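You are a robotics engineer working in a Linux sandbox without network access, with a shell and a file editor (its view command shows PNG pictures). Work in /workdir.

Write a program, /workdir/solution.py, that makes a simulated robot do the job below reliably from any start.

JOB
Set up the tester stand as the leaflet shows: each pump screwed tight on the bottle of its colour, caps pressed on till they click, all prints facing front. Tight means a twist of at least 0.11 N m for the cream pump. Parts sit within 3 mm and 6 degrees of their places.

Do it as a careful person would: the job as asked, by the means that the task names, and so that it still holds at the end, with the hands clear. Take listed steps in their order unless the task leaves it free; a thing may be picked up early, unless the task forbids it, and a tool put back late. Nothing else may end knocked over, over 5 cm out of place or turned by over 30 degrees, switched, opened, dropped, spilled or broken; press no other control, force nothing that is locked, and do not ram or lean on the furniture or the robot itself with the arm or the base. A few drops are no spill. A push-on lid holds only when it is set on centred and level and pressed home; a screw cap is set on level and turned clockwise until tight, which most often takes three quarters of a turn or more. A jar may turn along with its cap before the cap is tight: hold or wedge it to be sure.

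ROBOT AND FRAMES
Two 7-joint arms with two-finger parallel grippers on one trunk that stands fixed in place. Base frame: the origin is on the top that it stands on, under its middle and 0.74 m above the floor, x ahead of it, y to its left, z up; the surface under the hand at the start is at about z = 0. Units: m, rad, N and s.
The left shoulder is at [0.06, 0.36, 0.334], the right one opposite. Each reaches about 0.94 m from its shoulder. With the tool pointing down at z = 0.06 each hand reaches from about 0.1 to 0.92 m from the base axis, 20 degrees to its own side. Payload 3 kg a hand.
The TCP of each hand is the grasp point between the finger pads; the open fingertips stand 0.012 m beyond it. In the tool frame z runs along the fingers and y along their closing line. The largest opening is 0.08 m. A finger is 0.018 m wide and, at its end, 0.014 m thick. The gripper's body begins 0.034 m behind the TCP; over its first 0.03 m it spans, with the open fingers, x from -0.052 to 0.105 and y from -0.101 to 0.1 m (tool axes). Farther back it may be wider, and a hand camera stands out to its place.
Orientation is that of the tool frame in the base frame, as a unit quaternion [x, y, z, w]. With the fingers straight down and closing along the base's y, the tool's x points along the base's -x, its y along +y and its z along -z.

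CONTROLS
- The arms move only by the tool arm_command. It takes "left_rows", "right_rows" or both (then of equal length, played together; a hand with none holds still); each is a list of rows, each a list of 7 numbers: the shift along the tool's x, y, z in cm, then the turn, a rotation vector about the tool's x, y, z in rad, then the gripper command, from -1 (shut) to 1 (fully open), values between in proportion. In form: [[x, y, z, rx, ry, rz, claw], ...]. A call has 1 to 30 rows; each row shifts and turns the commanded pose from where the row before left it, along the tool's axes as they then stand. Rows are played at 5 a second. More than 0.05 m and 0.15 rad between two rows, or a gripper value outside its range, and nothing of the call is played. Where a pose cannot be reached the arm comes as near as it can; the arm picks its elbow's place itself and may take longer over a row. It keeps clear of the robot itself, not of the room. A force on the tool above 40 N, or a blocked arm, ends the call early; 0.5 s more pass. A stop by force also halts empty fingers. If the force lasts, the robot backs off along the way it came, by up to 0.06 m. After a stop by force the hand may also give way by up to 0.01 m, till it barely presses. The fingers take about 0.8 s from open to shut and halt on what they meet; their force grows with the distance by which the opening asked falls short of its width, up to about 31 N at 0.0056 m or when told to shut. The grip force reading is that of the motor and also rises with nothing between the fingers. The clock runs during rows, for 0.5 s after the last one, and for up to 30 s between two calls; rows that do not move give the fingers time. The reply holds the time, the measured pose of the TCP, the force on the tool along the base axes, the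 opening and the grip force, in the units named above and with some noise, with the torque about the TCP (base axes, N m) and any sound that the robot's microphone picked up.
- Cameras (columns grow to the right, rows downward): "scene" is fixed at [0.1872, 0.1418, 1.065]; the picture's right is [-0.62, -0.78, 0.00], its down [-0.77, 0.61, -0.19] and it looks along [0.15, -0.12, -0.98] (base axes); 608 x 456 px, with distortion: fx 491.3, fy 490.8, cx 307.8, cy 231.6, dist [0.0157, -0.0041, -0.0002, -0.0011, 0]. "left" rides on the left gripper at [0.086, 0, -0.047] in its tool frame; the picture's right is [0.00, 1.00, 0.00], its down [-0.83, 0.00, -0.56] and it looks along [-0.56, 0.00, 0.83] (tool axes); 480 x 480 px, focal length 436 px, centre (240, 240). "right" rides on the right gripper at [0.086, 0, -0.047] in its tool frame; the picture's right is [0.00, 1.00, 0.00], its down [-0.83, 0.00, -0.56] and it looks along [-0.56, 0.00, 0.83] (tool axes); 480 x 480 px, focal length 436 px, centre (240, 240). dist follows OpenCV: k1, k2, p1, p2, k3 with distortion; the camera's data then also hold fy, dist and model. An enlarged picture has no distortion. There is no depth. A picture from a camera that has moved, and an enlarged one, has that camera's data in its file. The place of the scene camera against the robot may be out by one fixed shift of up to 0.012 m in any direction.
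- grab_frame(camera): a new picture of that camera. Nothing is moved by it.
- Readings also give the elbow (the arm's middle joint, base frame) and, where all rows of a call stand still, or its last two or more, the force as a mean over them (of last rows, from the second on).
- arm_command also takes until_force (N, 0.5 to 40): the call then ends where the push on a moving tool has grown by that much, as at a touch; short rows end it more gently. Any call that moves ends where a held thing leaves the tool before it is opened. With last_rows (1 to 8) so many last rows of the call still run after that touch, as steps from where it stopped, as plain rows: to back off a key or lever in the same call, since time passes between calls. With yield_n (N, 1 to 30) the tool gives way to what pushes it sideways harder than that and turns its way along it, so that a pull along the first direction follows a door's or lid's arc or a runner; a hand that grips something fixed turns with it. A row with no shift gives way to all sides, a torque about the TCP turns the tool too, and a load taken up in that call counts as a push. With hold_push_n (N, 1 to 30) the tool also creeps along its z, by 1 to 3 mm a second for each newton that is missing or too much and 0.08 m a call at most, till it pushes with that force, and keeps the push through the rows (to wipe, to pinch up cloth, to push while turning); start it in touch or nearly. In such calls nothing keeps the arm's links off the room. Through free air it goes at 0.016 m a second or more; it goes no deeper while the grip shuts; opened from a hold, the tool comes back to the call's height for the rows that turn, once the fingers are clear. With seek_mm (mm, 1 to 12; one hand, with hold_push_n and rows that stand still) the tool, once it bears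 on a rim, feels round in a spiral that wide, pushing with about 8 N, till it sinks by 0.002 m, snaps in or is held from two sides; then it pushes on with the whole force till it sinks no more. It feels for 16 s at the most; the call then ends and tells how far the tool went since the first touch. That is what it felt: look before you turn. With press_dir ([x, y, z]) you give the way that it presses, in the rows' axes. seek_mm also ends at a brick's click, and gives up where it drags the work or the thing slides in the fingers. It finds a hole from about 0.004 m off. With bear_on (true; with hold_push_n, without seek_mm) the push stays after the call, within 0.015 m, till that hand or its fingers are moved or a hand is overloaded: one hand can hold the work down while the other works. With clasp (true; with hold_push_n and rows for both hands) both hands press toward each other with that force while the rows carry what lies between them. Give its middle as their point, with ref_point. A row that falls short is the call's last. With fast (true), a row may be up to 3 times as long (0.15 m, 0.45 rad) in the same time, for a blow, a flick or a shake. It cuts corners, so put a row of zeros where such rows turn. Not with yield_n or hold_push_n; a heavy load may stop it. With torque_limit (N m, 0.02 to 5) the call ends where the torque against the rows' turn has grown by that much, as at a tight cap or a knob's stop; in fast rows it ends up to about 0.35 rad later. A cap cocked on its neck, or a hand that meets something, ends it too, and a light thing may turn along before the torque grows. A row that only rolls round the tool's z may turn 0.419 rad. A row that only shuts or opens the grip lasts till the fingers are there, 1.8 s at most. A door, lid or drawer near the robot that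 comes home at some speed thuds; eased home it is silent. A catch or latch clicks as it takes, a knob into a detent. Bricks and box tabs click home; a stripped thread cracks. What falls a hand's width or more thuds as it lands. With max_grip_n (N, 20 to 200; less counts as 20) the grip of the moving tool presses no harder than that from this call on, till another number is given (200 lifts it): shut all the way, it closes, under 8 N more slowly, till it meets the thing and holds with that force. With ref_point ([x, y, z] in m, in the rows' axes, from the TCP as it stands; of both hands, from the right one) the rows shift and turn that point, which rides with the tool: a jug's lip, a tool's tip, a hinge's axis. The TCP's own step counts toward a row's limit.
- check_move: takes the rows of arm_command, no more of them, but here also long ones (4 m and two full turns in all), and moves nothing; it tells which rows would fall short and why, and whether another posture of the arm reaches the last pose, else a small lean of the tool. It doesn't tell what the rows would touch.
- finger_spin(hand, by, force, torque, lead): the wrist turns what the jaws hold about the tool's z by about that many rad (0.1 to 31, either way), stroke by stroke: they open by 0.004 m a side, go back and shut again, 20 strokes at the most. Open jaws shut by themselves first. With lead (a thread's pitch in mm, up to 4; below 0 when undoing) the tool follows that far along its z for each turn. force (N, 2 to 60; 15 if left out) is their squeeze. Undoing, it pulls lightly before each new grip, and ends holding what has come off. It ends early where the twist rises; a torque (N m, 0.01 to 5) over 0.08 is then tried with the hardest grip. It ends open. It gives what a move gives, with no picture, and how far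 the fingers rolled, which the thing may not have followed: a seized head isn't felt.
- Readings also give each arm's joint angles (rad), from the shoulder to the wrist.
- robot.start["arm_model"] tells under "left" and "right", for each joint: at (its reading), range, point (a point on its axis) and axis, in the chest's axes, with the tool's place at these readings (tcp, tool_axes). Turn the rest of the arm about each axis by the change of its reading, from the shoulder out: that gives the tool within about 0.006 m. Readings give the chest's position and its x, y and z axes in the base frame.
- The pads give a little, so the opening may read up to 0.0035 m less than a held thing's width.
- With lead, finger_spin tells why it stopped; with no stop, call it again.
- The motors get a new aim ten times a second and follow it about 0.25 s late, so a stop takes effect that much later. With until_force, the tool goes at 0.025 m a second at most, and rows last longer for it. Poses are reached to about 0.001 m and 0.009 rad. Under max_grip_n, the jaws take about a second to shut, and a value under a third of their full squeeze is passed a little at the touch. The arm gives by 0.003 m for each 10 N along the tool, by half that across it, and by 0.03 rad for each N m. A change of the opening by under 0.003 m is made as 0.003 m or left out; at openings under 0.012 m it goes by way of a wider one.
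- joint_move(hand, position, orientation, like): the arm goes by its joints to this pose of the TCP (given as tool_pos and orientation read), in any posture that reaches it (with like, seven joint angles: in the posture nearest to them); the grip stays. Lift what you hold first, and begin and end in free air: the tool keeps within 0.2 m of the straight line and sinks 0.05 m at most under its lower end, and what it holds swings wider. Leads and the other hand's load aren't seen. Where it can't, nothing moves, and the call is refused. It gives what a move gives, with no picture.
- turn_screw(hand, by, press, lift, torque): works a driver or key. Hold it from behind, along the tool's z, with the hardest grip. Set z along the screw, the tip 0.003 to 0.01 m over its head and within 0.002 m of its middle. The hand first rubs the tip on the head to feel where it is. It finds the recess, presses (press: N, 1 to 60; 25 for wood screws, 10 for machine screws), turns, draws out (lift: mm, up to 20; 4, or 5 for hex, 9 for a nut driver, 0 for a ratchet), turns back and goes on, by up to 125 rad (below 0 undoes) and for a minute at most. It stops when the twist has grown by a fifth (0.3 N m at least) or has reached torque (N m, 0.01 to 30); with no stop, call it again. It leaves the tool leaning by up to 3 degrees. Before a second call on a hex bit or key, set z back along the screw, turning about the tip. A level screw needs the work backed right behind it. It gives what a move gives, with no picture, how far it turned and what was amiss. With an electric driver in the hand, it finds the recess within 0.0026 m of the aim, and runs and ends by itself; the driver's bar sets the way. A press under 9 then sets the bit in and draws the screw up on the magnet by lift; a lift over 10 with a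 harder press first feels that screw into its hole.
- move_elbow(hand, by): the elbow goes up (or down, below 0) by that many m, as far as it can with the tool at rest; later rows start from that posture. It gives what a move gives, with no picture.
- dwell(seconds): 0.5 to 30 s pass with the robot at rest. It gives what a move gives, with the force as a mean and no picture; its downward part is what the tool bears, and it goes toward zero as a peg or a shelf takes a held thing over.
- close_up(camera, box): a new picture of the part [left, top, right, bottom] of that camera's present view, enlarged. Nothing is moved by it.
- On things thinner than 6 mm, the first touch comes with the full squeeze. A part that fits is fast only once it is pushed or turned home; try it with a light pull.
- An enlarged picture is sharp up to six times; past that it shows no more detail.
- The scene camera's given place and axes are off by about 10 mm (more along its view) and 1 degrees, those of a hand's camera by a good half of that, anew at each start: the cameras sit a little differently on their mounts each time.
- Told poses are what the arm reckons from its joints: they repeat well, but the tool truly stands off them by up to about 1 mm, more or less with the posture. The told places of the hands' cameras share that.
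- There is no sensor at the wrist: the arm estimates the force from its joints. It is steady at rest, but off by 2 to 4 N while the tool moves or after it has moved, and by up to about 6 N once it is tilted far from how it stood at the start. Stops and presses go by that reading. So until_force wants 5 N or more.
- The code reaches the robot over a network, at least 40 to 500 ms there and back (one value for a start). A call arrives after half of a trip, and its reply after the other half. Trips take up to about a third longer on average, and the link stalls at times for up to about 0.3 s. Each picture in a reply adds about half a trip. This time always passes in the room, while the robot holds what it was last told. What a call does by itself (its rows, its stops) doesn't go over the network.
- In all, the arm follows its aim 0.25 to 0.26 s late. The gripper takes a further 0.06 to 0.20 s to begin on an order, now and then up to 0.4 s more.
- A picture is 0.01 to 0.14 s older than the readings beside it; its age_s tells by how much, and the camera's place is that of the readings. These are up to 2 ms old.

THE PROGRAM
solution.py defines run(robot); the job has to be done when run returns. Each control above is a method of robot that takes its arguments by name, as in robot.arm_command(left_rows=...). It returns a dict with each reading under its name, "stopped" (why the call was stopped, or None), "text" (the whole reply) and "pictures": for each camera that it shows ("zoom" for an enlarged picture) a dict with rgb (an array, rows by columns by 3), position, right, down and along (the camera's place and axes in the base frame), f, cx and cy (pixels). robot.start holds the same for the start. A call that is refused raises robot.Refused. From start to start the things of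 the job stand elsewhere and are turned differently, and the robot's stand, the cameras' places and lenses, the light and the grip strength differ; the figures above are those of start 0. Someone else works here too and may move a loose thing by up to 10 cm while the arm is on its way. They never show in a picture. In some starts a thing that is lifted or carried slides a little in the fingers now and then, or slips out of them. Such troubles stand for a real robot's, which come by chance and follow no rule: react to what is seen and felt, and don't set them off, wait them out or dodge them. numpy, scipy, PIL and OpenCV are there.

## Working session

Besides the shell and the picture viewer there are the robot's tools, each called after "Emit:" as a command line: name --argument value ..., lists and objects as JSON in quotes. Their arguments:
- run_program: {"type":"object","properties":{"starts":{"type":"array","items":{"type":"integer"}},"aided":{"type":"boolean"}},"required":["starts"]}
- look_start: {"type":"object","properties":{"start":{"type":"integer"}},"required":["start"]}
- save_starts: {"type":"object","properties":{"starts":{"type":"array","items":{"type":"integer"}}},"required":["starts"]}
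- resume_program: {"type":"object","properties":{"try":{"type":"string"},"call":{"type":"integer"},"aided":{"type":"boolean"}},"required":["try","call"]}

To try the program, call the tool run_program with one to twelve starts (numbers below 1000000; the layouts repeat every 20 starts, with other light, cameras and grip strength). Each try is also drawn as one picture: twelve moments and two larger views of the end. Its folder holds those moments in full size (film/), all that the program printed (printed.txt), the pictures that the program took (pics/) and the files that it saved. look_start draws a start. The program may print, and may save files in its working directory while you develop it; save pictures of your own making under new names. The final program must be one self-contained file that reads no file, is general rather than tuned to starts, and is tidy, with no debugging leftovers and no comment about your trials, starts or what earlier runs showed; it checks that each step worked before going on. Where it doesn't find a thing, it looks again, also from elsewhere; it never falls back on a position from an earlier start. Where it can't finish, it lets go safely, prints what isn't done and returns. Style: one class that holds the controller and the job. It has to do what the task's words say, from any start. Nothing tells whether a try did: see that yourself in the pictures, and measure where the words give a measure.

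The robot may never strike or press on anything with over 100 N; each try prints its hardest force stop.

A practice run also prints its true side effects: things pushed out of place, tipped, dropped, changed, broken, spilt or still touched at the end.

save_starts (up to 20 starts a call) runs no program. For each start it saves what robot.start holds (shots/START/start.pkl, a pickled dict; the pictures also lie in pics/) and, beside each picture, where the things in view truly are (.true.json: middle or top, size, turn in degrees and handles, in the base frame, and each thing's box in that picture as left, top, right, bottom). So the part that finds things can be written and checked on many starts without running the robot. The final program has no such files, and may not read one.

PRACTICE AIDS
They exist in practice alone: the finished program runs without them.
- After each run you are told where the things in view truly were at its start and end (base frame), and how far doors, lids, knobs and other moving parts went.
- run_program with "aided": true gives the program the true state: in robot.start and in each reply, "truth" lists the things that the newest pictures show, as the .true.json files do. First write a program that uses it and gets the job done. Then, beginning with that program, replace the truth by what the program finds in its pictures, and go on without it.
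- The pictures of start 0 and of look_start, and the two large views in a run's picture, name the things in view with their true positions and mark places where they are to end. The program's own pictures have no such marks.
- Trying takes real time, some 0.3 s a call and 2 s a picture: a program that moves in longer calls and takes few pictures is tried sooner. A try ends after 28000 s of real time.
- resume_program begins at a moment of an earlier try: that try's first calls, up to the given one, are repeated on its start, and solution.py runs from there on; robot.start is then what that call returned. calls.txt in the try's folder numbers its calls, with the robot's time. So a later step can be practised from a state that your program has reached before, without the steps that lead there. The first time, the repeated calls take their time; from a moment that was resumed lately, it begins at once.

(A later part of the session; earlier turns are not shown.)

```bash
cd /workdir && sed -n 326,480p src/40_job.py; cat src/50_steps.py src/90_run.py
```

```text
    @contextmanager
    def imagining(self, poses):
        """Lets the planner see things, given by name, in other poses."""
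        before = {name: self.things[name].pose for name in poses}
        try:
            for name, pose in poses.items():
                self.things[name].pose = pose
            yield
        finally:
            for name, pose in before.items():
                self.things[name].pose = pose

    def free_room(self, thing, poses):
        """How far a thing in each of these poses is from other things, the robot's bases and
        the ends of the table."""
        room = self.room_gaps(apply(poses, thing.shape.corners), 0.0, [thing], within=0.1).min(1)
        places = apply(poses, thing.shape.middle[None])[:, 0] * [1, 1, 0]
        for base, radius in ((0, 0.14), *((arm.base, 0.17) for arm in self.arms.values())):
            room = np.minimum(room, (length(places - base) - radius) * 0.7)
        x, y, _ = apply(inverse(self.stand.pose), places).T
        return np.minimum.reduce([room, 0.66 - abs(x), y + 0.38, 0.22 - y])

    def free_spots(self, thing, rest):
        """Frames on the table before the stand with room for a thing that lies so, the roomiest first."""
        yaws = (0,) if thing.shape.round and abs(rest[2, 2]) > 0.98 else range(0, 360, 45)
        spots = self.stand.pose @ np.array([frame((x, y, 0), yaw * DEGREE * UP) for x, y, yaw in product(
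            np.arange(-0.55, 0.56, 0.05), np.arange(-0.33, 0.13, 0.05), yaws)])
        room = self.free_room(thing, spots @ rest)
        detour = sum(length(spots[:, :3, 3] - other.pose[:3, 3]) for other in (thing, self.stand))
        order = np.argsort(0.04 * detour - room + 0.01 * self.random.random(len(room)))
        return spots[order[room[order] > 0.012]]

    def quarter_turns(self, thing):
        """The sides of a fallen part to turn upward next. A cap may be let go short of that, and tip."""
        if upright(thing.pose):
            return []
        up = upper_side(thing.pose)
        side = np.cross(self.across(thing), up)
        sides = [UP] if abs(side[2]) > 0.5 else [side, -side]
        if thing.kind == "cap":
            sides += [unit(side + 0.36 * up) for side in sides]
        return [] if thing.kind == "pump" else sides

    def plan_move(self, thing, goal, onward, later, rough):
        """A plan to set a thing down with the side goal up, on a spot from which it can go on
        once the things in later stand as given there; with the way down to that spot."""
        rest = resting(thing.shape, goal)
        spots = self.free_spots(thing, rest)

        @cache
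        def leads_on(index):
            with self.imagining({**later, thing.name: spots[index] @ resting(thing.shape, np.round(goal))}):
                return bool(any(self.plan(thing, None, side) for side in self.quarter_turns(thing))
                            or self.plan(thing, onward))

        def way_down(arm, grasp):
            best = None
            for index in np.flatnonzero(length(spots[:, :3, 3] - arm.base) < 0.7)[:100]:
                way = self.access(arm, thing, spots[index] @ rest, grasp, 0.008)
                if way and (not best or way.cost < best.cost - 1) and leads_on(index):
                    best = way
                if best and best.cost < 4:
                    break
            return best

        plan = self.plan(thing, way_down, goal) or (rough and self.rough_plan(thing, way_down))
        return plan and (*plan, way_down(*plan[:2]))

    def drag_ways(self, thing):
        """Level shifts that take a thing past all others to more room, the best first."""
        low, high = thing.shape.boxes[0]
        body = apply(thing.pose, (low + high) / 2 + 0.42 * (high - low) * np.array(
            list(product(np.linspace(-1, 1, 5), repeat=3))))
        body = body[self.room_gaps(body, 0.0, [thing]) > 0] + 0.002 * UP
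        ways = np.concatenate([circle(far, 0, 24) for far in (40, 80, 130, 190, 260)])
        gains = self.free_room(thing, np.array([shift(*way) for way in ways]) @ thing.pose)
        gains -= self.free_room(thing, thing.pose[None])
        return [ways[index] for index in np.argsort(0.15 * length(ways) - gains) if gains[index] > 0.005
                and self.room_gaps(body + np.linspace(0, ways[index], 60)[:, None], 0.0, [thing]).min() > 0]

    def plan_drag(self, thing):
        """The arm, its posture and the tool's poses to drag a thing by its top: over it, on it,
        at the way's end and over that. None if there is no such way."""
        low, high = thing.shape.boxes[0]
        half, hand, starts = (high - low) / 2, self.hand_balls(0.0), []
        along = np.where(half == half.max(), half - 0.014, 0)
        for part, yaw, pitch in product((0, 1, -1), range(0, 360, 15), range(-60, 61, 15)):
            top = apply(thing.pose, (low + half + part * along)[None])[0]
            top[2] += (half / (abs(thing.pose[2, :3]) + 1e-9)).min()
            touch = shift(*top) @ touching(yaw * DEGREE, pitch * DEGREE)
            for rise in (UP, touch[:3, 2] / touch[2, 2]):
                over = shift(*rise * max(HIGH - top[2], 0.04)) @ touch
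                gap = min(self.hand_gaps(np.linspace(over, touch, 9), hand, [thing]))
                if gap > 0.002:
                    starts.append((abs(pitch) / 15 + abs(part) + 300 * max(0.012 - gap, 0), over, touch))
                    break
        for way in self.drag_ways(thing)[:30]:
            plans = []
            for cost, over, touch in sorted(starts, key=lambda start: start[0]):
                poses = [over, touch, shift(*way) @ touch, shift(*way + (over - touch)[2, 3] * UP) @ touch]
                if len(plans) < 6 and min(self.hand_gaps(np.linspace(poses[1:3], poses[2:], 12).reshape(-1, 4, 4),
                                                         hand, [thing])) > 0.002:
                    line = np.linspace(poses[:-1], poses[1:], 3, endpoint=False, axis=1).reshape(-1, 4, 4)
                    for arm in self.arms.values():
                        found = self.best_posture(arm, line, hand, [thing], self.parking(self.other(arm)))
                        plans += [(found[0] + cost, arm, found[1], poses)] if found else []
            if plans:
                return min(plans, key=lambda plan: plan[0])[1:]
        return None

    def drag(self, thing, arm, posture, poses):
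        """Presses lightly on a thing with shut fingers and draws it along."""
        over, touch, end, away = poses
        self.take_turn(arm, posture)
        self.set_fingers(arm, 0.0)
        self.lose(thing)
        self.glide(arm, shift(*unit((over - touch)[:3, 3]) * 0.012) @ touch, 0.005, touch=6)
        if self.glide(arm, shift(z=-0.006) @ touch, 0.0005, touch=6):
            arm.above, thing.last_seen = None, thing.last_seen + (end - touch)[:3, 3] / 2
            end[2, 3] = self.tool(arm)[2, 3]
            press = [np.append(-0.0005 * touch[2, :3], np.zeros(3))] * 5
            try:
                self.play(arm, press + self.steps_to(arm, end, 0.005), until_force=25)
            finally:
                self.rise(arm, away[2, 3] - self.tool(arm)[2, 3])
        else:
            self.glide(arm, over)

    def relocate(self, thing, onward, later):
        """Turns a thing toward upright, or else carries or drags it to a better spot."""
        loose, same = thing.kind not in HOLDERS or not upright(thing.pose), upper_side(thing.pose)
        for goal in (*self.quarter_turns(thing), same) if loose else ():
            plan = self.plan_move(thing, goal, onward, later, rough=goal is same)
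            if plan:
                arm, grasp, way, way_down = plan
                self.take(thing, arm, grasp, way)
                return self.set_down(arm, way_down)
        plan = loose and self.plan_drag(thing)
        if not plan:
            self.lose(thing)
            raise NoWay(f"no arm can move the {thing.name}")
        return self.drag(thing, *plan)

    def fetch(self, thing, onward):
        """Picks a thing up so that it can go to its seat; gives the arm that holds it."""
        for _ in range(5):
            self.inspect(thing)
            plan = self.certainty(thing) > 0.2 and self.plan(thing, onward)
            if plan:
                self.take(thing, *plan)
                return plan[0]
            self.relocate(thing, onward, {})
        raise Setback(f"the {thing.name} does not come to lie as it is needed")

    # The steps of the leaflet

    @staticmethod
    def first_rest(thing):
        """Where a part comes to rest in its seat, before it is screwed or pressed home."""
        return thing.seat @ shift(z=HANDLING[thing.kind].rests_at)

    @staticmethod
    def in_place(thing, pose, tilt=1.8):
        if thing.seat is None or pose is None:
            return False
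        off = inverse(thing.seat) @ pose
        return (length(off[:2, 3]) < 0.004 and -0.003 < off[2, 3] < HANDLING[thing.kind].rests_at + 0.003
                and tilt_of(off) < tilt * DEGREE and (thing.shape.round or abs(yaw_of(off)) < 5 * DEGREE))

    def check_seat(self, thing, views, seat):
        """Sees that a part that was let go stands upright where it should."""
        thing.pose = seat
        if thing.kind == "card":
            seen = self.refit(self.stand, views) @ inverse(self.stand.pose)
            pose = self.refined(thing, views, seen @ seat)
        else:
            seen, pose = np.eye(4), self.refit(thing, views, (0.002, 0.002, 1e-6, 1e-6, 1e-6, 0.03))
        thing.pose = inverse(seen) @ pose
        coloured = thing.kind == "pump" or self.credit(thing, views, pose) > 0.2  # a pump has its bottle's colour
        if self.snugness(thing, views, pose, EDGE_ERROR) < 0.62 or not coloured:
            self.lose(thing)
        if not self.in_place(thing, thing.pose):
            thing.stage = 0
            raise Setback(f"the {thing.name} does not sit in its place")
        thing.pose = seat

    def straighten(self, card):
        """Rights a card that leans in its slot, by shutting the fingers on its top."""
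        with self.imagining({card.name: card.seat}):
            plan = self.plan(card, None)
        if not plan:
            raise NoWay("no hand can right the card")
        arm, grasp, way = plan
        self.take_turn(arm, way.posture)
        self.set_fingers(arm, way.opening)
        seen = self.refit(self.stand, [self.snapshot(arm.hand)]) @ inverse(self.stand.pose)
        arm.origin, way.opening = way, self.grip_width(card, grasp) + 2 * HANDLING["card"].spare
        self.glide(arm, way.over(0.035) @ seen @ card.seat @ grasp)
        self.grip(arm, card, seen @ card.seat, grasp)
        self.check_seat(card, self.let_go(arm, way), card.seat)

    def install(self, thing, base, entry=np.eye(4)):
        """Brings a part to its seat on a base, which it enters in the pose entry."""
        arm = next((arm for arm in self.arms.values() if arm.load is thing), None)
        if not arm:
            self.inspect(thing)
            if self.in_place(thing, thing.pose):
                return
            if thing.kind == "card" and self.in_place(thing, thing.pose, tilt=5):
                self.straighten(thing)
                return
            arm = self.fetch(thing, partial(self.way_in, thing, thing.seat @ entry, base))
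        views = self.let_go(arm, self.set_in(arm, thing.seat @ entry, base))
        self.check_seat(thing, views, self.first_rest(thing))

    def plan_press(self, cap):
        """The arm, the tool's pose and the way that put the shut fingers' lowest edge on a cap."""
        for lean in (0, 15, 30, 45):
            plans = []
            for arm, pitch in product(self.arms.values(), {lean, -lean}):
                touch = shift(z=cap.shape.boxes[0, 1, 2]) @ touching(0, pitch * DEGREE)
                way = self.access(arm, cap, cap.pose, touch, -self.grip_width(cap, touch) / 2)
                if way:
                    plans.append((way.cost + 1.5 * (arm is not self.active), arm, cap.pose @ way.turn @ touch, way))
            if plans:
                return min(plans, key=lambda plan: plan[0])[1:]
        raise NoWay("no hand can press the cap")

    def press_home(self, cap):
        """Presses a cap down with shut fingers, a little at a time, till it clicks."""
        if not self.clicked:
            arm, touch, way = self.plan_press(cap)
            self.take_turn(arm, way.posture)
            self.set_fingers(arm, 0.0)
            self.glide(arm, shift(z=0.015) @ touch)
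            self.settle(arm, shift(z=0.015) @ touch)
            self.glide(arm, shift(z=0.002) @ touch, 0.005, touch=8)
            for _ in range(22):
                if self.clicked or self.readings[f"{arm.hand}_contact_force"][2] > 35:
                    break
                self.play(arm, [np.append(-0.001 * touch[2, :3], np.zeros(3))])
            self.glide(arm, shift(z=way.top) @ touch)
        if not self.clicked:
            self.lose(cap)
            raise Setback("a cap did not click")
        cap.pose = cap.seat

    def plan_strokes(self, pump):
        """The arm, its posture over a pump, and the arc through which the hand can turn there."""
        grip, step = pump.seat @ shift(z=HANDLING["pump"].grips[0][1] * MM), 10 * DEGREE
        bottle, hand = self.things[f"{pump.colour} bottle"], self.hand_balls(ROUND_COLLAR)
        poses = np.array([shift(*grip[:3, 3]) @ pointing(-index * step) for index in range(36)])
        heights = np.array([shift(z=z) for z in (0, 0.03, 0.06)])
        gaps = np.array([min(self.hand_gaps(heights @ pose, hand, [pump, bottle])) for pose in poses])
        plans = []
        for arm, first in product(self.arms.values(), range(0, 36, 2)):
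            free = np.cumprod(np.roll(gaps, -first) > 0.004).sum()
            arc, sense = min(STROKE, (free - 2) * step), -np.sign(arm.base[1])

            def lack(postures):
                end = postures[:, 6] + sense * arc
                return 20 * np.maximum(np.maximum(arm.limits[6, 0] - end, end - arm.limits[6, 1]) + 0.45, 0)

            line = [shift(z=z) @ poses[first] for z in (0.08, 0.04, 0)]
            found = arc > 0.3 and self.best_posture(arm, line, hand, [], self.parking(self.other(arm)), lack)
            if found:
                plans.append((found[0] + 8 / arc + 0.6 * (arm is not self.active), arm, found[1], line[-1], arc))
        if not plans:
            raise NoWay(f"no hand can turn the {pump.name}")
        return min(plans, key=lambda plan: plan[0])[1:]

    def tighten(self, pump):
        """Screws a pump down stroke by stroke, till the twist rises."""
        arm, posture, lowest, arc = self.plan_strokes(pump)
        self.take_turn(arm, posture)
        self.set_fingers(arm, ROUND_COLLAR)
        lowest[:2, 3] = self.refit(pump, [self.snapshot(arm.hand)])[:2, 3]
        above, lead = pump.pose[2, 3] - pump.seat[2, 3], PITCH_OF_THREAD * MM / (2 * np.pi)
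        if self.glide(arm, shift(z=above) @ lowest, 0.005, touch=7):
            self.lose(pump)
            raise Setback(f"the fingers met something on their way to the {pump.name}")
        for _ in range(int(24 / arc)):
            self.settle(arm, shift(z=max(above, arc * lead)) @ lowest)
            reply = self.call("finger_spin", hand=arm.hand, by=arc, force=20, torque=TWIST, lead=PITCH_OF_THREAD)
            above = max(above - reply["fingers rolled"] * lead, 0)
            pump.pose = pump.seat @ shift(z=above)
            tight = "torque" in (reply["stopped"] or "")
            self.set_fingers(arm, ROUND_COLLAR)
            if tight:
                break
            back = turn_of(inverse(self.tool(arm)) @ lowest)[2]
            self.play(arm, [np.array([0, 0, 0, 0, 0, back / 7])] * 7)
        self.check_seat(pump, self.let_go(arm, Record(opening=ROUND_COLLAR, top=0.08, over=STRAIGHT)), pump.seat)
        if not tight:
            raise Setback(f"the {pump.name} does not come tight")

    def prepare(self, stand):
        """Finds the stand, calibrates the hands' cameras on it and surveys the table."""
        self.find_stand()
        arms = sorted(self.arms.values(), key=lambda arm: -length(arm.base - stand.pose[:3, 3]))
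        self.survey([view for arm in arms for view in self.calibrate(arm)])
        self.floor = 0.0

    def free_block(self, stand):
        """Moves the price block now if the filled stand would leave no way to fetch it."""
        block = self.things["block"]
        onward = partial(self.way_in, block, block.seat @ BLOCK_LEAN, stand)
        later = {name: thing.seat for name, thing in self.things.items() if thing.kind in ("bottle", "pump", "cap")}
        for _ in range(4):
            self.inspect(block)
            with self.imagining(later):
                if self.certainty(block) > 0.2 and upright(block.pose) and self.plan(block, onward):
                    return
            try:
                self.relocate(block, onward, later)
            except NoWay:
                return

    def review(self):
        """Looks at the finished stand from the front; names the parts that do not look right."""
        views = self.look_at(self.stand.pose[:3, 3] + 0.08 * UP, 0.4, leans=(55, 45), thing=self.stand,
                             headings=yaw_of(self.stand.pose) + np.array((90, 70, 110, 50, 130)) * DEGREE)
        return [f"the {thing.name} as the leaflet shows it" for thing in self.things.values() for view in views
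                if thing.kind in MARKS and (self.snugness(thing, views, thing.seat, MM) < 0.4
                                            or self.mark_shows(thing, view, thing.seat) < -0.35)]

    def steps(self):
        """The leaflet's steps: what each achieves, for which thing, the stage that the thing
        has then reached, and how."""
        things = self.things

        def step(aim, name, stage, action, *details):
            return Record(aim=aim, thing=things[name], stage=stage, tries=0,
                          action=partial(action, things[name], *details))

        steps = [step("a survey of the table", "stand", 1, self.prepare),
                 step("a clear way to the price block", "stand", 2, self.free_block)]
        steps += [step(f"the {colour} bottle in its socket", f"{colour} bottle", 1, self.install, self.stand)
                  for colour in COLOURS]
        for colour in COLOURS:
            pump = f"{colour} pump"
            steps += [step(f"the {pump} on its bottle", pump, 1, self.install, things[f"{colour} bottle"]),
                      step(f"the {pump} screwed tight", pump, 2, self.tighten)]
        for number, colour in enumerate(COLOURS, 1):
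            steps += [step(f"a cap on the {colour} pump", f"cap {number}", 1, self.install, things[f"{colour} pump"]),
                      step(f"the {colour} pump's cap pressed home", f"cap {number}", 2, self.press_home)]
        return steps + [step("the price block in its slot", "block", 1, self.install, self.stand, BLOCK_LEAN),
                        step("the card in its slot", "card", 1, self.install, self.stand)]

    # Keeping going

    def back_out(self):
        """Takes each hand back up the way it came; an empty one opens a little first."""
        for arm in self.arms.values():
            if arm.above is not None and length((arm.above - self.tool(arm))[:3, 3]) > 0.01:
                if not arm.load:
                    self.set_fingers(arm, max(arm.opening, self.width(arm) + 0.008))
                self.glide(arm, arm.above, 0.012)

    def put_back(self, keep=None):
        """Returns what the hands hold to where it was taken, but for the thing to keep."""
        for arm in self.arms.values():
            if arm.load and arm.load is not keep:
                self.set_down(arm, arm.origin)

    def attempt(self, step):
        """Tries a step once. A part that has failed to go in is taken afresh every other time."""
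        step.tries += 1
        try:
            self.put_back(step.thing if step.tries % 2 == 0 else None)
            step.action()
            step.thing.stage = step.stage
        except (Setback, self.robot.Refused) as setback:
            print(f"Setback: {setback}.")
            with suppress(Setback, self.robot.Refused):
                self.back_out()

    def withdraw(self):
        """Frees the hands and takes them away from the work."""
        with suppress(Setback, self.robot.Refused):
            self.put_back()
        for arm in self.arms.values():
            with suppress(Setback, self.robot.Refused):
                if arm.load:
                    self.glide(arm, shift(z=-self.tool(arm)[2, 3]) @ self.tool(arm), 0.005, touch=6)
                    self.let_go(arm, Record(opening=self.width(arm) + 0.016, top=HIGH, over=STRAIGHT))
                if self.stand.stage:
                    self.travel(arm, self.parking(arm))

    def work(self):
        """Does the job, and tells what is left undone."""
        steps = self.steps()
        while (undone := [step for step in steps if step.thing.stage < step.stage]) and undone[0].tries < TRIES:
            self.attempt(undone[0])
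        faults = [step.aim for step in undone]
        with suppress(Setback, self.robot.Refused):
            faults = faults or self.review()
        self.withdraw()
        return faults


def run(robot):
    undone = TesterStandJob(robot).work()
    print(f"Not done: {'; '.join(undone)}." if undone else "The tester stand is set up.")
```

```bash
cd /workdir && sed -n 325,580p src/30_vision.py; cat dev.py r_full.py r_chaos.py
```

```text
    def blobs(self, thing, view, height):
        """Pixels where a patch of the thing's colour and size shows, with how well its size fits."""
        mask = ((self.mask(view, thing.colour) > 127) & (self.robot_depths(view) > 5)).astype(np.uint8)
        for other in self.things.values():
            known = other.pose is not None and other is not thing and other is not self.stand
            for hull in other.shape.hulls if known else ():
                pixels, depth = self.project(view, apply(other.pose, hull))
                if depth.min() > 0.03:
                    cv2.fillConvexPoly(mask, cv2.convexHull(pixels.astype(np.int32)), 0)
        mask = cv2.morphologyEx(mask, cv2.MORPH_OPEN, np.ones((3, 3), np.uint8))
        mask = cv2.morphologyEx(mask, cv2.MORPH_CLOSE, np.ones((7, 7), np.uint8))
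        _, _, stats, centres = cv2.connectedComponentsWithStats(mask)
        places = self.point_at(view, centres[1:], height)
        depths = self.project(view, places)[1]
        share = stats[1:, cv2.CC_STAT_AREA] * (depths / view.focal[0]) ** 2 / thing.shape.area
        keep = (share > 0.2) & (share < 3) & (length(places[:, :2]) < 1.1)
        keep &= self.visible(view, places, thing) & (self.room_gaps(places, 0.0, [thing]) > 0.002)
        return [(min(part, 1 / part), view, pixel) for part, pixel in zip(share[keep], centres[1:][keep])]

    def guesses(self, thing, views, level):
        """Sets of poses that a thing may have at one place, the likelier places first. It lies
        at this level over the table."""
        holder, places = HOLDERS.get(thing.kind, (None, ()))
        if holder and self.things[holder].pose is not None and not level:
            yield [self.things[holder].pose @ place for place in places]
        if thing.last_seen is not None and thing.seat is not None and not level:
            yield [self.first_rest(thing)]
        rests = [shift(z=level) @ resting(thing.shape, up) for up in thing.shape.rests]
        heights = [apply(rest, thing.shape.middle[None])[0, 2] for rest in rests]
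        found = [blob for view in views if rests for blob in self.blobs(thing, view, heights[0])]
        for _, view, pixel in sorted(found, key=lambda blob: -blob[0])[:10]:
            reach, poses = min(thing.shape.size / 8, 0.025), []
            asides = [np.zeros(3), *(circle(50, 0, 6) if thing is self.stand else ())]
            for rest, height in zip(rests, heights):
                place = self.point_at(view, pixel, height) * [1, 1, 0]
                yaws = np.linspace(0, 2 * np.pi, thing.shape.turns if upright(rest) else 9, endpoint=False)
                fits = [self.fit(thing, [view], frame(place + aside, yaw * UP) @ rest, LOOSE,
                                 (reach, reach / 2, reach / 3)) for aside, yaw in product(asides, yaws)]
                poses += sorted(fits, key=lambda pose: -self.credit(thing, [view], pose, reach / 4))[:1 + len(asides)]
            yield poses

    def credit(self, thing, views, pose, slack=0.002):
        """The support of a pose, less where little of it shows."""
        share, count = self.support(thing, views, pose, slack)
        return share * count / (count + 10)

    def merit(self, thing, views, pose):
        """How well a pose agrees with both the colours and the edges, from 0 to 1."""
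        return (self.credit(thing, views, pose) + self.snugness(thing, views, pose, EDGE_ERROR)) / 2

    def refined(self, thing, views, pose, freedom=NEAR):
        """A pose fitted from up to a centimetre off. The card can only lean in its slot."""
        if thing.kind != "card":
            return self.fit(thing, views, pose, freedom, (0.008, 0.005, 0.003, -0.002, 0, 0))
        fits = [self.fit(thing, views, pose @ spin(x=lean), LEANING, (-0.002, -0.0015, -0.001, 0, 0), pose)
                for lean in np.linspace(-2.5, 2.5, 5) * DEGREE]
        return max(fits, key=lambda fit: self.snugness(thing, views, fit, EDGE_ERROR))

    def has_room(self, thing, pose):
        """Whether a thing in this pose sits in its seat, or its core keeps out of all other things."""
        low, high = thing.shape.boxes[0]
        core = (low + high) / 2 + 0.35 * (high - low) * np.array(list(product((-1, 0, 1), repeat=3)))
        return self.in_place(thing, pose) or self.room_gaps(apply(pose, core), 0.0, [thing], floor=0).min() > 0

    def best_views(self, thing, views, pose):
        """The few pictures that show most of a thing; a corner alone fits many things."""
        return sorted(views, key=lambda view: -len(self.outline(view, thing, pose)[0]))[:3]

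    def locate(self, thing, views):
        """Looks for a thing all over some pictures; tells whether it was found. Once it has
        been lost, it may have either end up, or lie askew on something."""
        best, found, thing.pose, lost = 0.0, None, None, thing.last_seen is not None
        for level in (0, 0.008, 0.025):
            for poses in self.guesses(thing, views, level):
                for pose in poses:
                    some = self.best_views(thing, views, pose)
                    for reach in (0.02, 0.015, 0.01, 0.006) if level else ():
                        pose = self.fit(thing, some, pose, ASKEW, (reach, reach))
                    pose = self.refined(thing, some, pose, ASKEW if level else NEAR)
                    merit = self.merit(thing, some, pose) - 0.05 * (not upright(pose)) - 0.1 * (level > 0)
                    if merit > best and self.credit(thing, some, pose) > 0.42 and self.has_room(thing, pose):
                        best, found = merit, pose
                if best > 0.75:
                    break
            if best > 0.65 or not lost:
                break
        thing.pose = found if best > 0.52 * lost else None
        thing.votes = np.array([0.0 if lost or upright(twin) else -10.0 for twin in thing.shape.twins])
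        return thing.pose is not None

    def confirm(self, thing, views):
        """Refines a thing's pose where it was last seen; tells whether it is still there.
        The card's place is that of its rest, which shows from all sides."""
        pose, rest = thing.pose, self.things["rest"]
        if thing.kind == "card" and rest.pose is not None and length((pose - rest.pose)[:3, 3]) < 0.03:
            if not self.confirm(rest, views):
                return False
            pose = rest.pose @ HOLDERS["card"][1][0] @ spin(z=np.pi * (pose[:3, 0] @ rest.pose[:3, 0] < 0))
        fitted = self.refined(thing, views, pose)
        there = self.credit(thing, views, fitted) > (0.15 if self.snugness(thing, views, fitted, EDGE_ERROR) > 0.45 else 0.4)
        if there:
            thing.pose = pose if thing.kind == "card" else fitted
        return there

    def read_mark(self, thing, views):
        """Turns a thing's pose into the twin of it whose print or opening the pictures show."""
        if thing.kind in MARKS:
            twins = thing.shape.twins
            thing.votes += [sum(self.mark_shows(thing, view, thing.pose @ twin) for view in views) for twin in twins]
            best = thing.votes.argmax()
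            thing.pose, thing.votes = thing.pose @ twins[best], thing.votes[np.arange(len(twins)) ^ best]

    @staticmethod
    def certainty(thing):
        return thing.votes[0] - thing.votes[1:].max(initial=-10)

    def mark_shows(self, thing, view, pose):
        """Up to 1 where the mark shows as the pose has it, down to -1 where it does not."""
        points, normal = apply(pose, MARKS[thing.kind][0]), pose[:3, :3] @ MARKS[thing.kind][1]
        way = self.eye(view)[:3, 3] - points.mean(0)
        facing = unit(way) @ normal
        shown = self.visible(view, points, thing)
        if facing < 0.2 or shown.mean() < 0.5:
            return 0.0
        pixels = self.project(view, points)[0]
        tones = self.tone(view, pixels)
        if thing.kind == "bottle":  # a white label
            label = np.median(tones[shown], 0)
            marked = ramp(label.min() / label.max(), 0.65, 0.85)
        elif thing.kind == "cap":  # a dark hollow within the rim
            edge, hollow = np.median(tones[:, 1].reshape(2, -1), axis=1)
            marked = ramp(1 - hollow / edge, 0.08, 0.25)
        elif thing.kind == "block":  # fine lettering in the upper rows alone
            rows = tones[:, 1].reshape(-1, 6)
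            fine, coarse = (gaussian_filter1d(rows, blur, axis=0) for blur in (0.8, 4))
            ink = (abs(fine - coarse) / coarse)[shown.reshape(-1, 6).mean(1) > 0.4]
            marked = ramp(np.median(ink[:, 3:]) - np.median(ink[:, :3]), 0.012, 0.03)
        else:  # a coloured band
            marked = ramp(self.share(view, thing.colour, pixels[shown]).mean(), 0.1, 0.4)
        return (2 * marked - 1) * shown.mean() * ramp(facing * 0.3 / length(way), 0.12, 0.6)

    # Looking about

    def viewpoint(self, arms, target, distance, headings=None, leans=(0, 20, 34), thing=None):
        """The easiest arm and posture from which a camera sees a point, or None. The camera
        looks toward a heading (rad), leaning from straight down (degrees)."""
        headings = np.arange(0, 360, 30) * DEGREE if headings is None else headings
        choices = []
        for heading, lean in product(headings, np.array(leans) * DEGREE):
            eye = target - distance * np.array([np.sin(lean) * np.cos(heading),
                                                np.sin(lean) * np.sin(heading), -np.cos(lean)])
            pose = shift(*eye) @ pointing(heading, lean - CAMERA_PITCH) @ shift(*-CAMERA_PLACE)
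            sight = np.linspace(target + 0.05 * unit(eye - target), eye, 14)
            hidden = (self.room_gaps(sight, 0.0, [thing]) < 0.012).any()
            for arm in arms:
                carried = self.carried_by(arm)
                other = self.other(arm)
                if min(self.hand_gaps(pose[None], carried)) > 0.02:
                    found = self.best_posture(arm, [pose], carried,
                                              partner=None if other.load else self.parking(other))
                    if found:
                        choices.append((found[0] + 3 * hidden + 0.6 * (arm is not self.active), arm, found[1]))
        return min(choices, key=lambda choice: choice[0])[1:] if choices else None

    def look_at(self, target, distance, arms=None, **options):
        """A list with a picture of a point from a hand's camera; empty if none can see it."""
        for _ in range(2):
            found = self.viewpoint(arms or self.arms.values(), target, distance, **options)
            if found:
                with suppress(NoWay):
                    self.take_turn(*found)
                    return [self.snapshot(found[0].hand)]
        return []

    def find_stand(self):
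        """Finds the stand in the scene camera; else the arms draw in, and their cameras help."""
        stand, best, found = self.stand, 0.45, None
        for reach, inward in ((None, 0), (0.36, 0), (0.3, 60), (0.3, 100)):
            for arm in self.arms.values() if reach else ():
                place = arm.base + unit((self.tool(arm)[:3, 3] - arm.base) * [1, 1, 0]) * reach + 0.38 * UP
                self.glide(arm, shift(*place) @ pointing(-np.sign(arm.base[1]) * inward * DEGREE))
            for camera in ("scene", *HANDS) if reach else ("scene",):
                views = [self.snapshot(camera)]
                self.balance(views)
                if self.locate(stand, views):
                    shown = self.visible(views[0], apply(stand.pose, stand.shape.corners), stand).mean()
                    merit = self.merit(stand, views, stand.pose) * ramp(shown, 0.2, 0.7)
                    best, found = max((best, found), (merit, stand.pose), key=lambda fit: fit[0])
            if best > 0.58:
                break
        stand.pose = found
        if found is None:
            raise Setback("the stand was not found")
        self.furnish()

    def furnish(self):
        """Tells from the stand's pose where the furniture is and where each part belongs."""
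        if self.stand.pose[:2, 1] @ self.stand.pose[:2, 3] < 0:
            self.stand.pose = self.stand.pose @ spin(z=np.pi)
        self.things["room"].pose = self.stand.pose
        self.things["leaflet"].pose = self.stand.pose @ frame((0, 0.228, 0.14), (-29 * DEGREE, 0, 0))
        seats = {"block": (0, -54, 12), "card": (0, 60, 12)}
        for number, (colour, x) in enumerate(zip(COLOURS, (-85, 0, 85)), 1):
            seats.update({f"{colour} bottle": (x, 0, 12), f"{colour} pump": (x, 0, 94), f"cap {number}": (x, 0, 111)})
        for name, place in seats.items():
            self.things[name].seat = self.stand.pose @ shift(*np.array(place) * MM)

    def calibrate(self, arm):
        """Learns how a hand's camera sits on its mount, from views of the stand."""
        middle = self.stand.pose[:3, 3]
        outward = np.arctan2(*(middle - arm.base)[1::-1])
        views, self.mount[arm.hand] = [], np.eye(4)
        for heading, leans, distance, ahead, aside in (
                (-100, (10, 25), 0.38, 0, 0.08), (-35, (35, 25), 0.45, 0, -0.1), (0, (-5, 5), 0.33, -0.05, 0),
                (0, (20, 10), 0.5, 0.1, 0), (35, (35, 25), 0.38, 0, 0.08), (100, (10, 25), 0.38, 0, -0.08)):
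            heading = outward + heading * DEGREE
            target = middle + (spin(z=heading) @ shift(ahead, aside))[:3, 3]
            views += self.look_at(target, distance, [arm], leans=leans, thing=self.stand,
                                  headings=heading + np.array([-15, 0, 15]) * DEGREE)
        if len(views) < 3:
            raise Setback(f"the {arm.hand} camera cannot be brought over the stand")
        self.balance(views)
        pose = self.stand.pose
        for reaches in ((0.04, 0.03, 0.02, 0.012, 0.008, 0.005, 0.003), (-0.004, -0.003, -0.002, -0.002, 0, 0, 0, 0)):
            pose = self.fit(self.stand, views, pose, (0.03, 0.03, 1e-6, 1e-6, 1e-6, 0.1), reaches,
                            calibrate=True)
            self.balance(views)
        if self.credit(self.stand, views, pose) < 0.5:
            raise Setback(f"the {arm.hand} camera does not see the stand where it should")
        self.stand.pose = pose
        self.furnish()
        return views

    def missing(self):
        return [thing for thing in self.things.values() if thing.colour and thing.pose is None]

    def take_stock(self, views):
        """Looks for the missing things, and measures them once all that hides them is known."""
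        for thing in [thing for thing in self.missing() if self.locate(thing, views)]:
            self.confirm(thing, views)
            self.read_mark(thing, views)

    def survey(self, views=()):
        """Looks over the table, and again from elsewhere while something is missing."""
        views = list(views)
        spots = [(-0.22, 0.08), (-0.46, 0.06), (-0.42, -0.16), (-0.15, -0.2),
                 (0.12, -0.22), (0.4, -0.18), (0.32, 0.08)]
        wider = [(0.55, 0.05), (0.2, 0.15), (0, -0.3), (-0.1, 0.1), (-0.3, -0.05), (-0.6, -0.1), (-0.6, 0.2)]
        for leans, spots in (((0, 15), spots), ((25, 35), wider), ((35, 45), spots)):
            for x, y in spots:
                views += self.look_at((self.stand.pose @ shift(x, y))[:3, 3], 0.44, leans=leans)
            self.take_stock(views)
            if not self.missing():
                return


import pickle, time, traceback, sys
np.set_printoptions(precision=4, suppress=True, linewidth=170)
TRUE_NAME = {"bottle": "hand cream bottle", "pump": "cream pump", "cap": "dust cap", "block": "price block",
             "card": "poster card", "rack": "pump rack", "rest": "card rest"}
TRUE_MID = {"bottle": .0475, "pump": -.01, "cap": .0145, "block": .013, "card": .09, "rack": .037, "rest": .016}
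class Dev(TesterStandJob):
    def __init__(self, robot):
        super().__init__(robot); self.log = []; self.calls = []; self.n = 0; self.truth = []; self.t0 = time.time(); self.cpu = time.process_time()
    def say(self, *a):
        print(f"[{self.n} {self.readings['time']:.0f}s]", *a); self.note(*a)
    def note(self, *a):
        print(f"[{self.n} {self.readings['time']:.0f}s p{len(self.log)}]", *a, file=open("notes.txt", "a"))
    def back_out(self):
        self.note("SETBACK", sys.exc_info()[1]); super().back_out()
    def call(self, control, **k):
        try:
            return super().call(control, **k)
        except self.robot.Refused as e:
            self.calls.append(dict(n=self.n, control=control, hand=k.get("hand"), by="REFUSED", k=k, before=self.posture(self.arms[k.get("hand", "left")]), p=len(self.log), state=self.state(), reply={a: b for a, b in self.readings.items() if a not in ("pictures", "truth", "text", "arm_model")}))
            self.note("REFUSED", control, str(e)[:200]); raise
    def heard_reply(self, control, k, reply):
        self.n += 1; self.reply = reply
        hand = k.get("hand") or next((h for h in HANDS if f"{h}_rows" in k), None)
        if hand and "time" in reply:
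            by = "<".join(f.name for f in traceback.extract_stack()[::-1] if f.name not in ("heard_reply", "f", "call", "play"))[:45]
            self.calls.append(dict(n=self.n, control=control, hand=hand, by=by, k=k, before=self.posture(self.arms[hand]), p=len(self.log), reply={a: b for a, b in reply.items() if a not in ("pictures", "truth", "text")}))
            print(self.n, f"{reply['time']:.0f}s p{len(self.log)}", hand[0], control[:5], by, reply[f"{hand}_tool_pos"], "F", reply[f"{hand}_contact_force"], "w", reply[f"{hand}_gripper_width"], (reply["stopped"] or "")[:90], reply.get("heard") or "", file=open("moves.txt", "a"))
        if reply.get("stopped") and not ("until_force" in k and "as much as was asked" in reply["stopped"]):
            (self.note if control == "finger_spin" or "seek_mm" in k else self.say)("STOP", control, reply["stopped"][:130])
        if "seek_mm" in k: self.note("SEEK", reply["stopped"], {a: b for a, b in reply.items() if not a.startswith(("left", "right", "chest")) and a not in ("pictures", "truth", "text", "stopped")})
        if reply.get("heard"): (self.note if reply["heard"] == "snap" else self.say)("heard", reply["heard"])
        if control == "grab_frame": self.truth = reply.get("truth") or []
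    def snapshot(self, camera):
        v = super().snapshot(camera); pic = self.reply["pictures"][camera]
        self.log.append(dict(n=self.n, cam=camera, by=sys._getframe(1).f_code.co_name + "<" + sys._getframe(2).f_code.co_name,
            pic={**pic, "rgb": cv2.imencode(".png", np.asarray(pic["rgb"]))[1].tobytes()}, truth=self.truth,
            readings={k: x for k, x in self.readings.items() if k not in ("pictures", "text", "truth", "arm_model")}, state=self.state()))
        v.truth = self.truth
        return v
    def measure_load(self, arm, base):
        firm = arm.firm_grasp; th = arm.load
        seen = super().measure_load(arm, base); d = inverse(firm) @ arm.grasp
        self.note("   load", len(self.log) - 1, th.name, "SLID" if firm is not arm.firm_grasp else "", (d[:3, 3] / MM).round(1), (turn_of(d) / DEGREE).round(1), self.err(th), "base", ((seen - base.pose)[:2, 3] / MM).round(1))
        return seen
    def attempt(self, step):
        super().attempt(step); th = step.thing
        if th.stage >= step.stage: self.note("done", step.aim, self.active and self.active.hand, self.err(th), [t.name for t in self.missing()] or "")
    def locate(self, thing, views):
        ok = super().locate(thing, views)
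        if thing.last_seen is not None: self.note("   locate", thing.name, ok and (f"up {thing.pose[2, :3].round(2)} merit {self.merit(thing, views, thing.pose):.2f}", self.err(thing)))
        return ok
    def take(self, thing, arm, grasp, way):
        self.note("   take", thing.name, arm.hand, "up", thing.pose[2, :3].round(2), "grasp", (grasp[:3, 3] / MM).round(), grasp[:3, 2].round(2), f"cost {way.cost:.1f} top {way.top:.3f} votes", thing.votes.round(1))
        super().take(thing, arm, grasp, way)
    def set_down(self, arm, way):
        self.say("   set_down", arm.load.name, way.spot[:3, 3], way.spot[2, :3].round(2)); super().set_down(arm, way)
    def state(self):
        return dict(mount=dict(self.mount), table=dict(self.table_colour),
                    things={k: (t.pose, t.stage, None if t.votes is None else t.votes.copy(), t.last_seen) for k, t in self.things.items()},
                    arms={h: (a.load and a.load.name, a.grasp, a.opening) for h, a in self.arms.items()})
    def err(self, thing, truth=None):
        c = [t for t in (self.truth if truth is None else truth) if t["name"] == TRUE_NAME.get(thing.kind)]
        if not c or thing.pose is None: return ""
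        mid = (thing.pose @ shift(z=TRUE_MID[thing.kind]))[:3, 3]
        t = min(c, key=lambda t: length(mid - t["centre"]))
        dy = (yaw_of(thing.pose) / DEGREE - t["yaw"] + 180) % 360 - 180
        return f"err {np.round((mid - t['centre']) / MM, 1)}" + (f" yaw {dy:.1f}" if thing.kind in ("bottle", "block", "card", "rack", "rest") else "") + f" tilt {tilt_of(thing.pose) / DEGREE:.1f}/{t['tilt']}"
    def save(self):
        pickle.dump(dict(log=self.log, calls=self.calls, end=self.state(), start={k: v for k, v in self.robot.start.items() if k != "pictures"} | {"pictures": {"scene": {"position": self.robot.start["pictures"]["scene"]["position"]}}}), open("log.pkl", "wb"))
        self.say(f"real {time.time() - self.t0:.0f}s cpu {time.process_time() - self.cpu:.0f}s pictures {len(self.log)}")
class Spy:
    def __init__(self, robot): self.r = robot; self.start = robot.start; self.Refused = robot.Refused; self.job = None
    def __getattr__(self, name):
        def f(**k):
            reply = getattr(self.r, name)(**k); self.job.heard_reply(name, k, reply); return reply
        return f
def make(robot, cls=Dev):
    spy = Spy(robot); spy.job = cls(spy); return spy.job
def run(robot):
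    j = make(robot)
    try:
        j.say("LEFT", j.work())
    except Exception:
        traceback.print_exc(file=sys.stdout)
    finally:
        j.save()
class Chaos(Dev):
    def drop(self, arm, how):
        th = arm.load; arm.load = None; where = self.middle(th); self.fate[th.name].pop(0)
        self.set_fingers(arm, self.width(arm) + 0.03); self.play(arm, [np.zeros(6)] * 3); self.lose(th)
        self.say("DROP", th.name, how, "from", apply(inverse(self.stand.pose), where[None])[0].round(2))
        raise Setback("dropped")
    def due(self, th):
        return bool(self.fate.get(th.name))
    def lift(self, arm, way):
        if self.due(arm.load) and self.fate[arm.load.name][0] < 0.3:
            self.glide(arm, way.over(self.rng.uniform(0.5, 1) * way.top) @ self.tool(arm), 0.012)
            arm.load.pose = self.tool(arm) @ inverse(arm.grasp); self.drop(arm, "lift")
        super().lift(arm, way)
    def hover(self, arm, seat, base):
        th = arm.load
        if self.due(th):
            way = self.way_in(th, seat, base, arm, arm.grasp)
            if way:
                other = self.other(arm); self.travel(other, self.parking(other))
                path = [self.posture(arm)] + self.route(arm, way.posture); u = self.fate[th.name][0] * (len(path) - 1); k = int(u)
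                self.travel(arm, path[k] + (path[k + 1] - path[k]) * (u - k)); self.drop(arm, "way")
        return super().hover(arm, seat, base)
    def drag(self, thing, arm, posture, poses):
        self.say("   drag", thing.name, arm.hand, [apply(inverse(self.stand.pose), q[None, :3, 3])[0].round(2).tolist() for q in poses[1:3]]); super().drag(thing, arm, posture, poses)
    def work(self):
        steps = self.steps()
        for _ in range(200):
            undone = [s for s in steps if s.thing.stage < s.stage and s.tries < 5 and not getattr(s.thing, "dead", 0)]
            if not undone: break
            self.attempt(undone[0])
            s = undone[0]
            if s.thing.stage < s.stage and s.tries >= 5:
                self.say("GAVE UP", s.aim); s.thing.dead = 1
                if s.thing is self.stand: break
                with suppress(Setback): self.put_back()
                c = s.thing.colour
                if s.thing.kind == "bottle": self.things[f"{c} pump"].dead = 1
                if s.thing.kind in ("bottle", "pump"): self.things[f"cap {COLOURS.index(c) + 1}"].dead = 1
        self.withdraw()
        return [s.aim for s in steps if s.thing.stage < s.stage]
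def run(robot):
    j = make(robot, Chaos); j.rng = np.random.default_rng(int(abs(robot.start["pictures"]["scene"]["position"][0]) * 1e5)); j.dropped = set()
    j.fate = {n: [j.rng.random()] for n, t in j.things.items() if j.rng.random() < {"bottle": .45, "cap": .55}.get(t.kind, 0)} | {"block": list(j.rng.uniform(.5, 1, 2))}
    try:
        j.say("LEFT", j.work())
    except Exception:
        traceback.print_exc(file=sys.stdout)
    finally:
        j.save()
```

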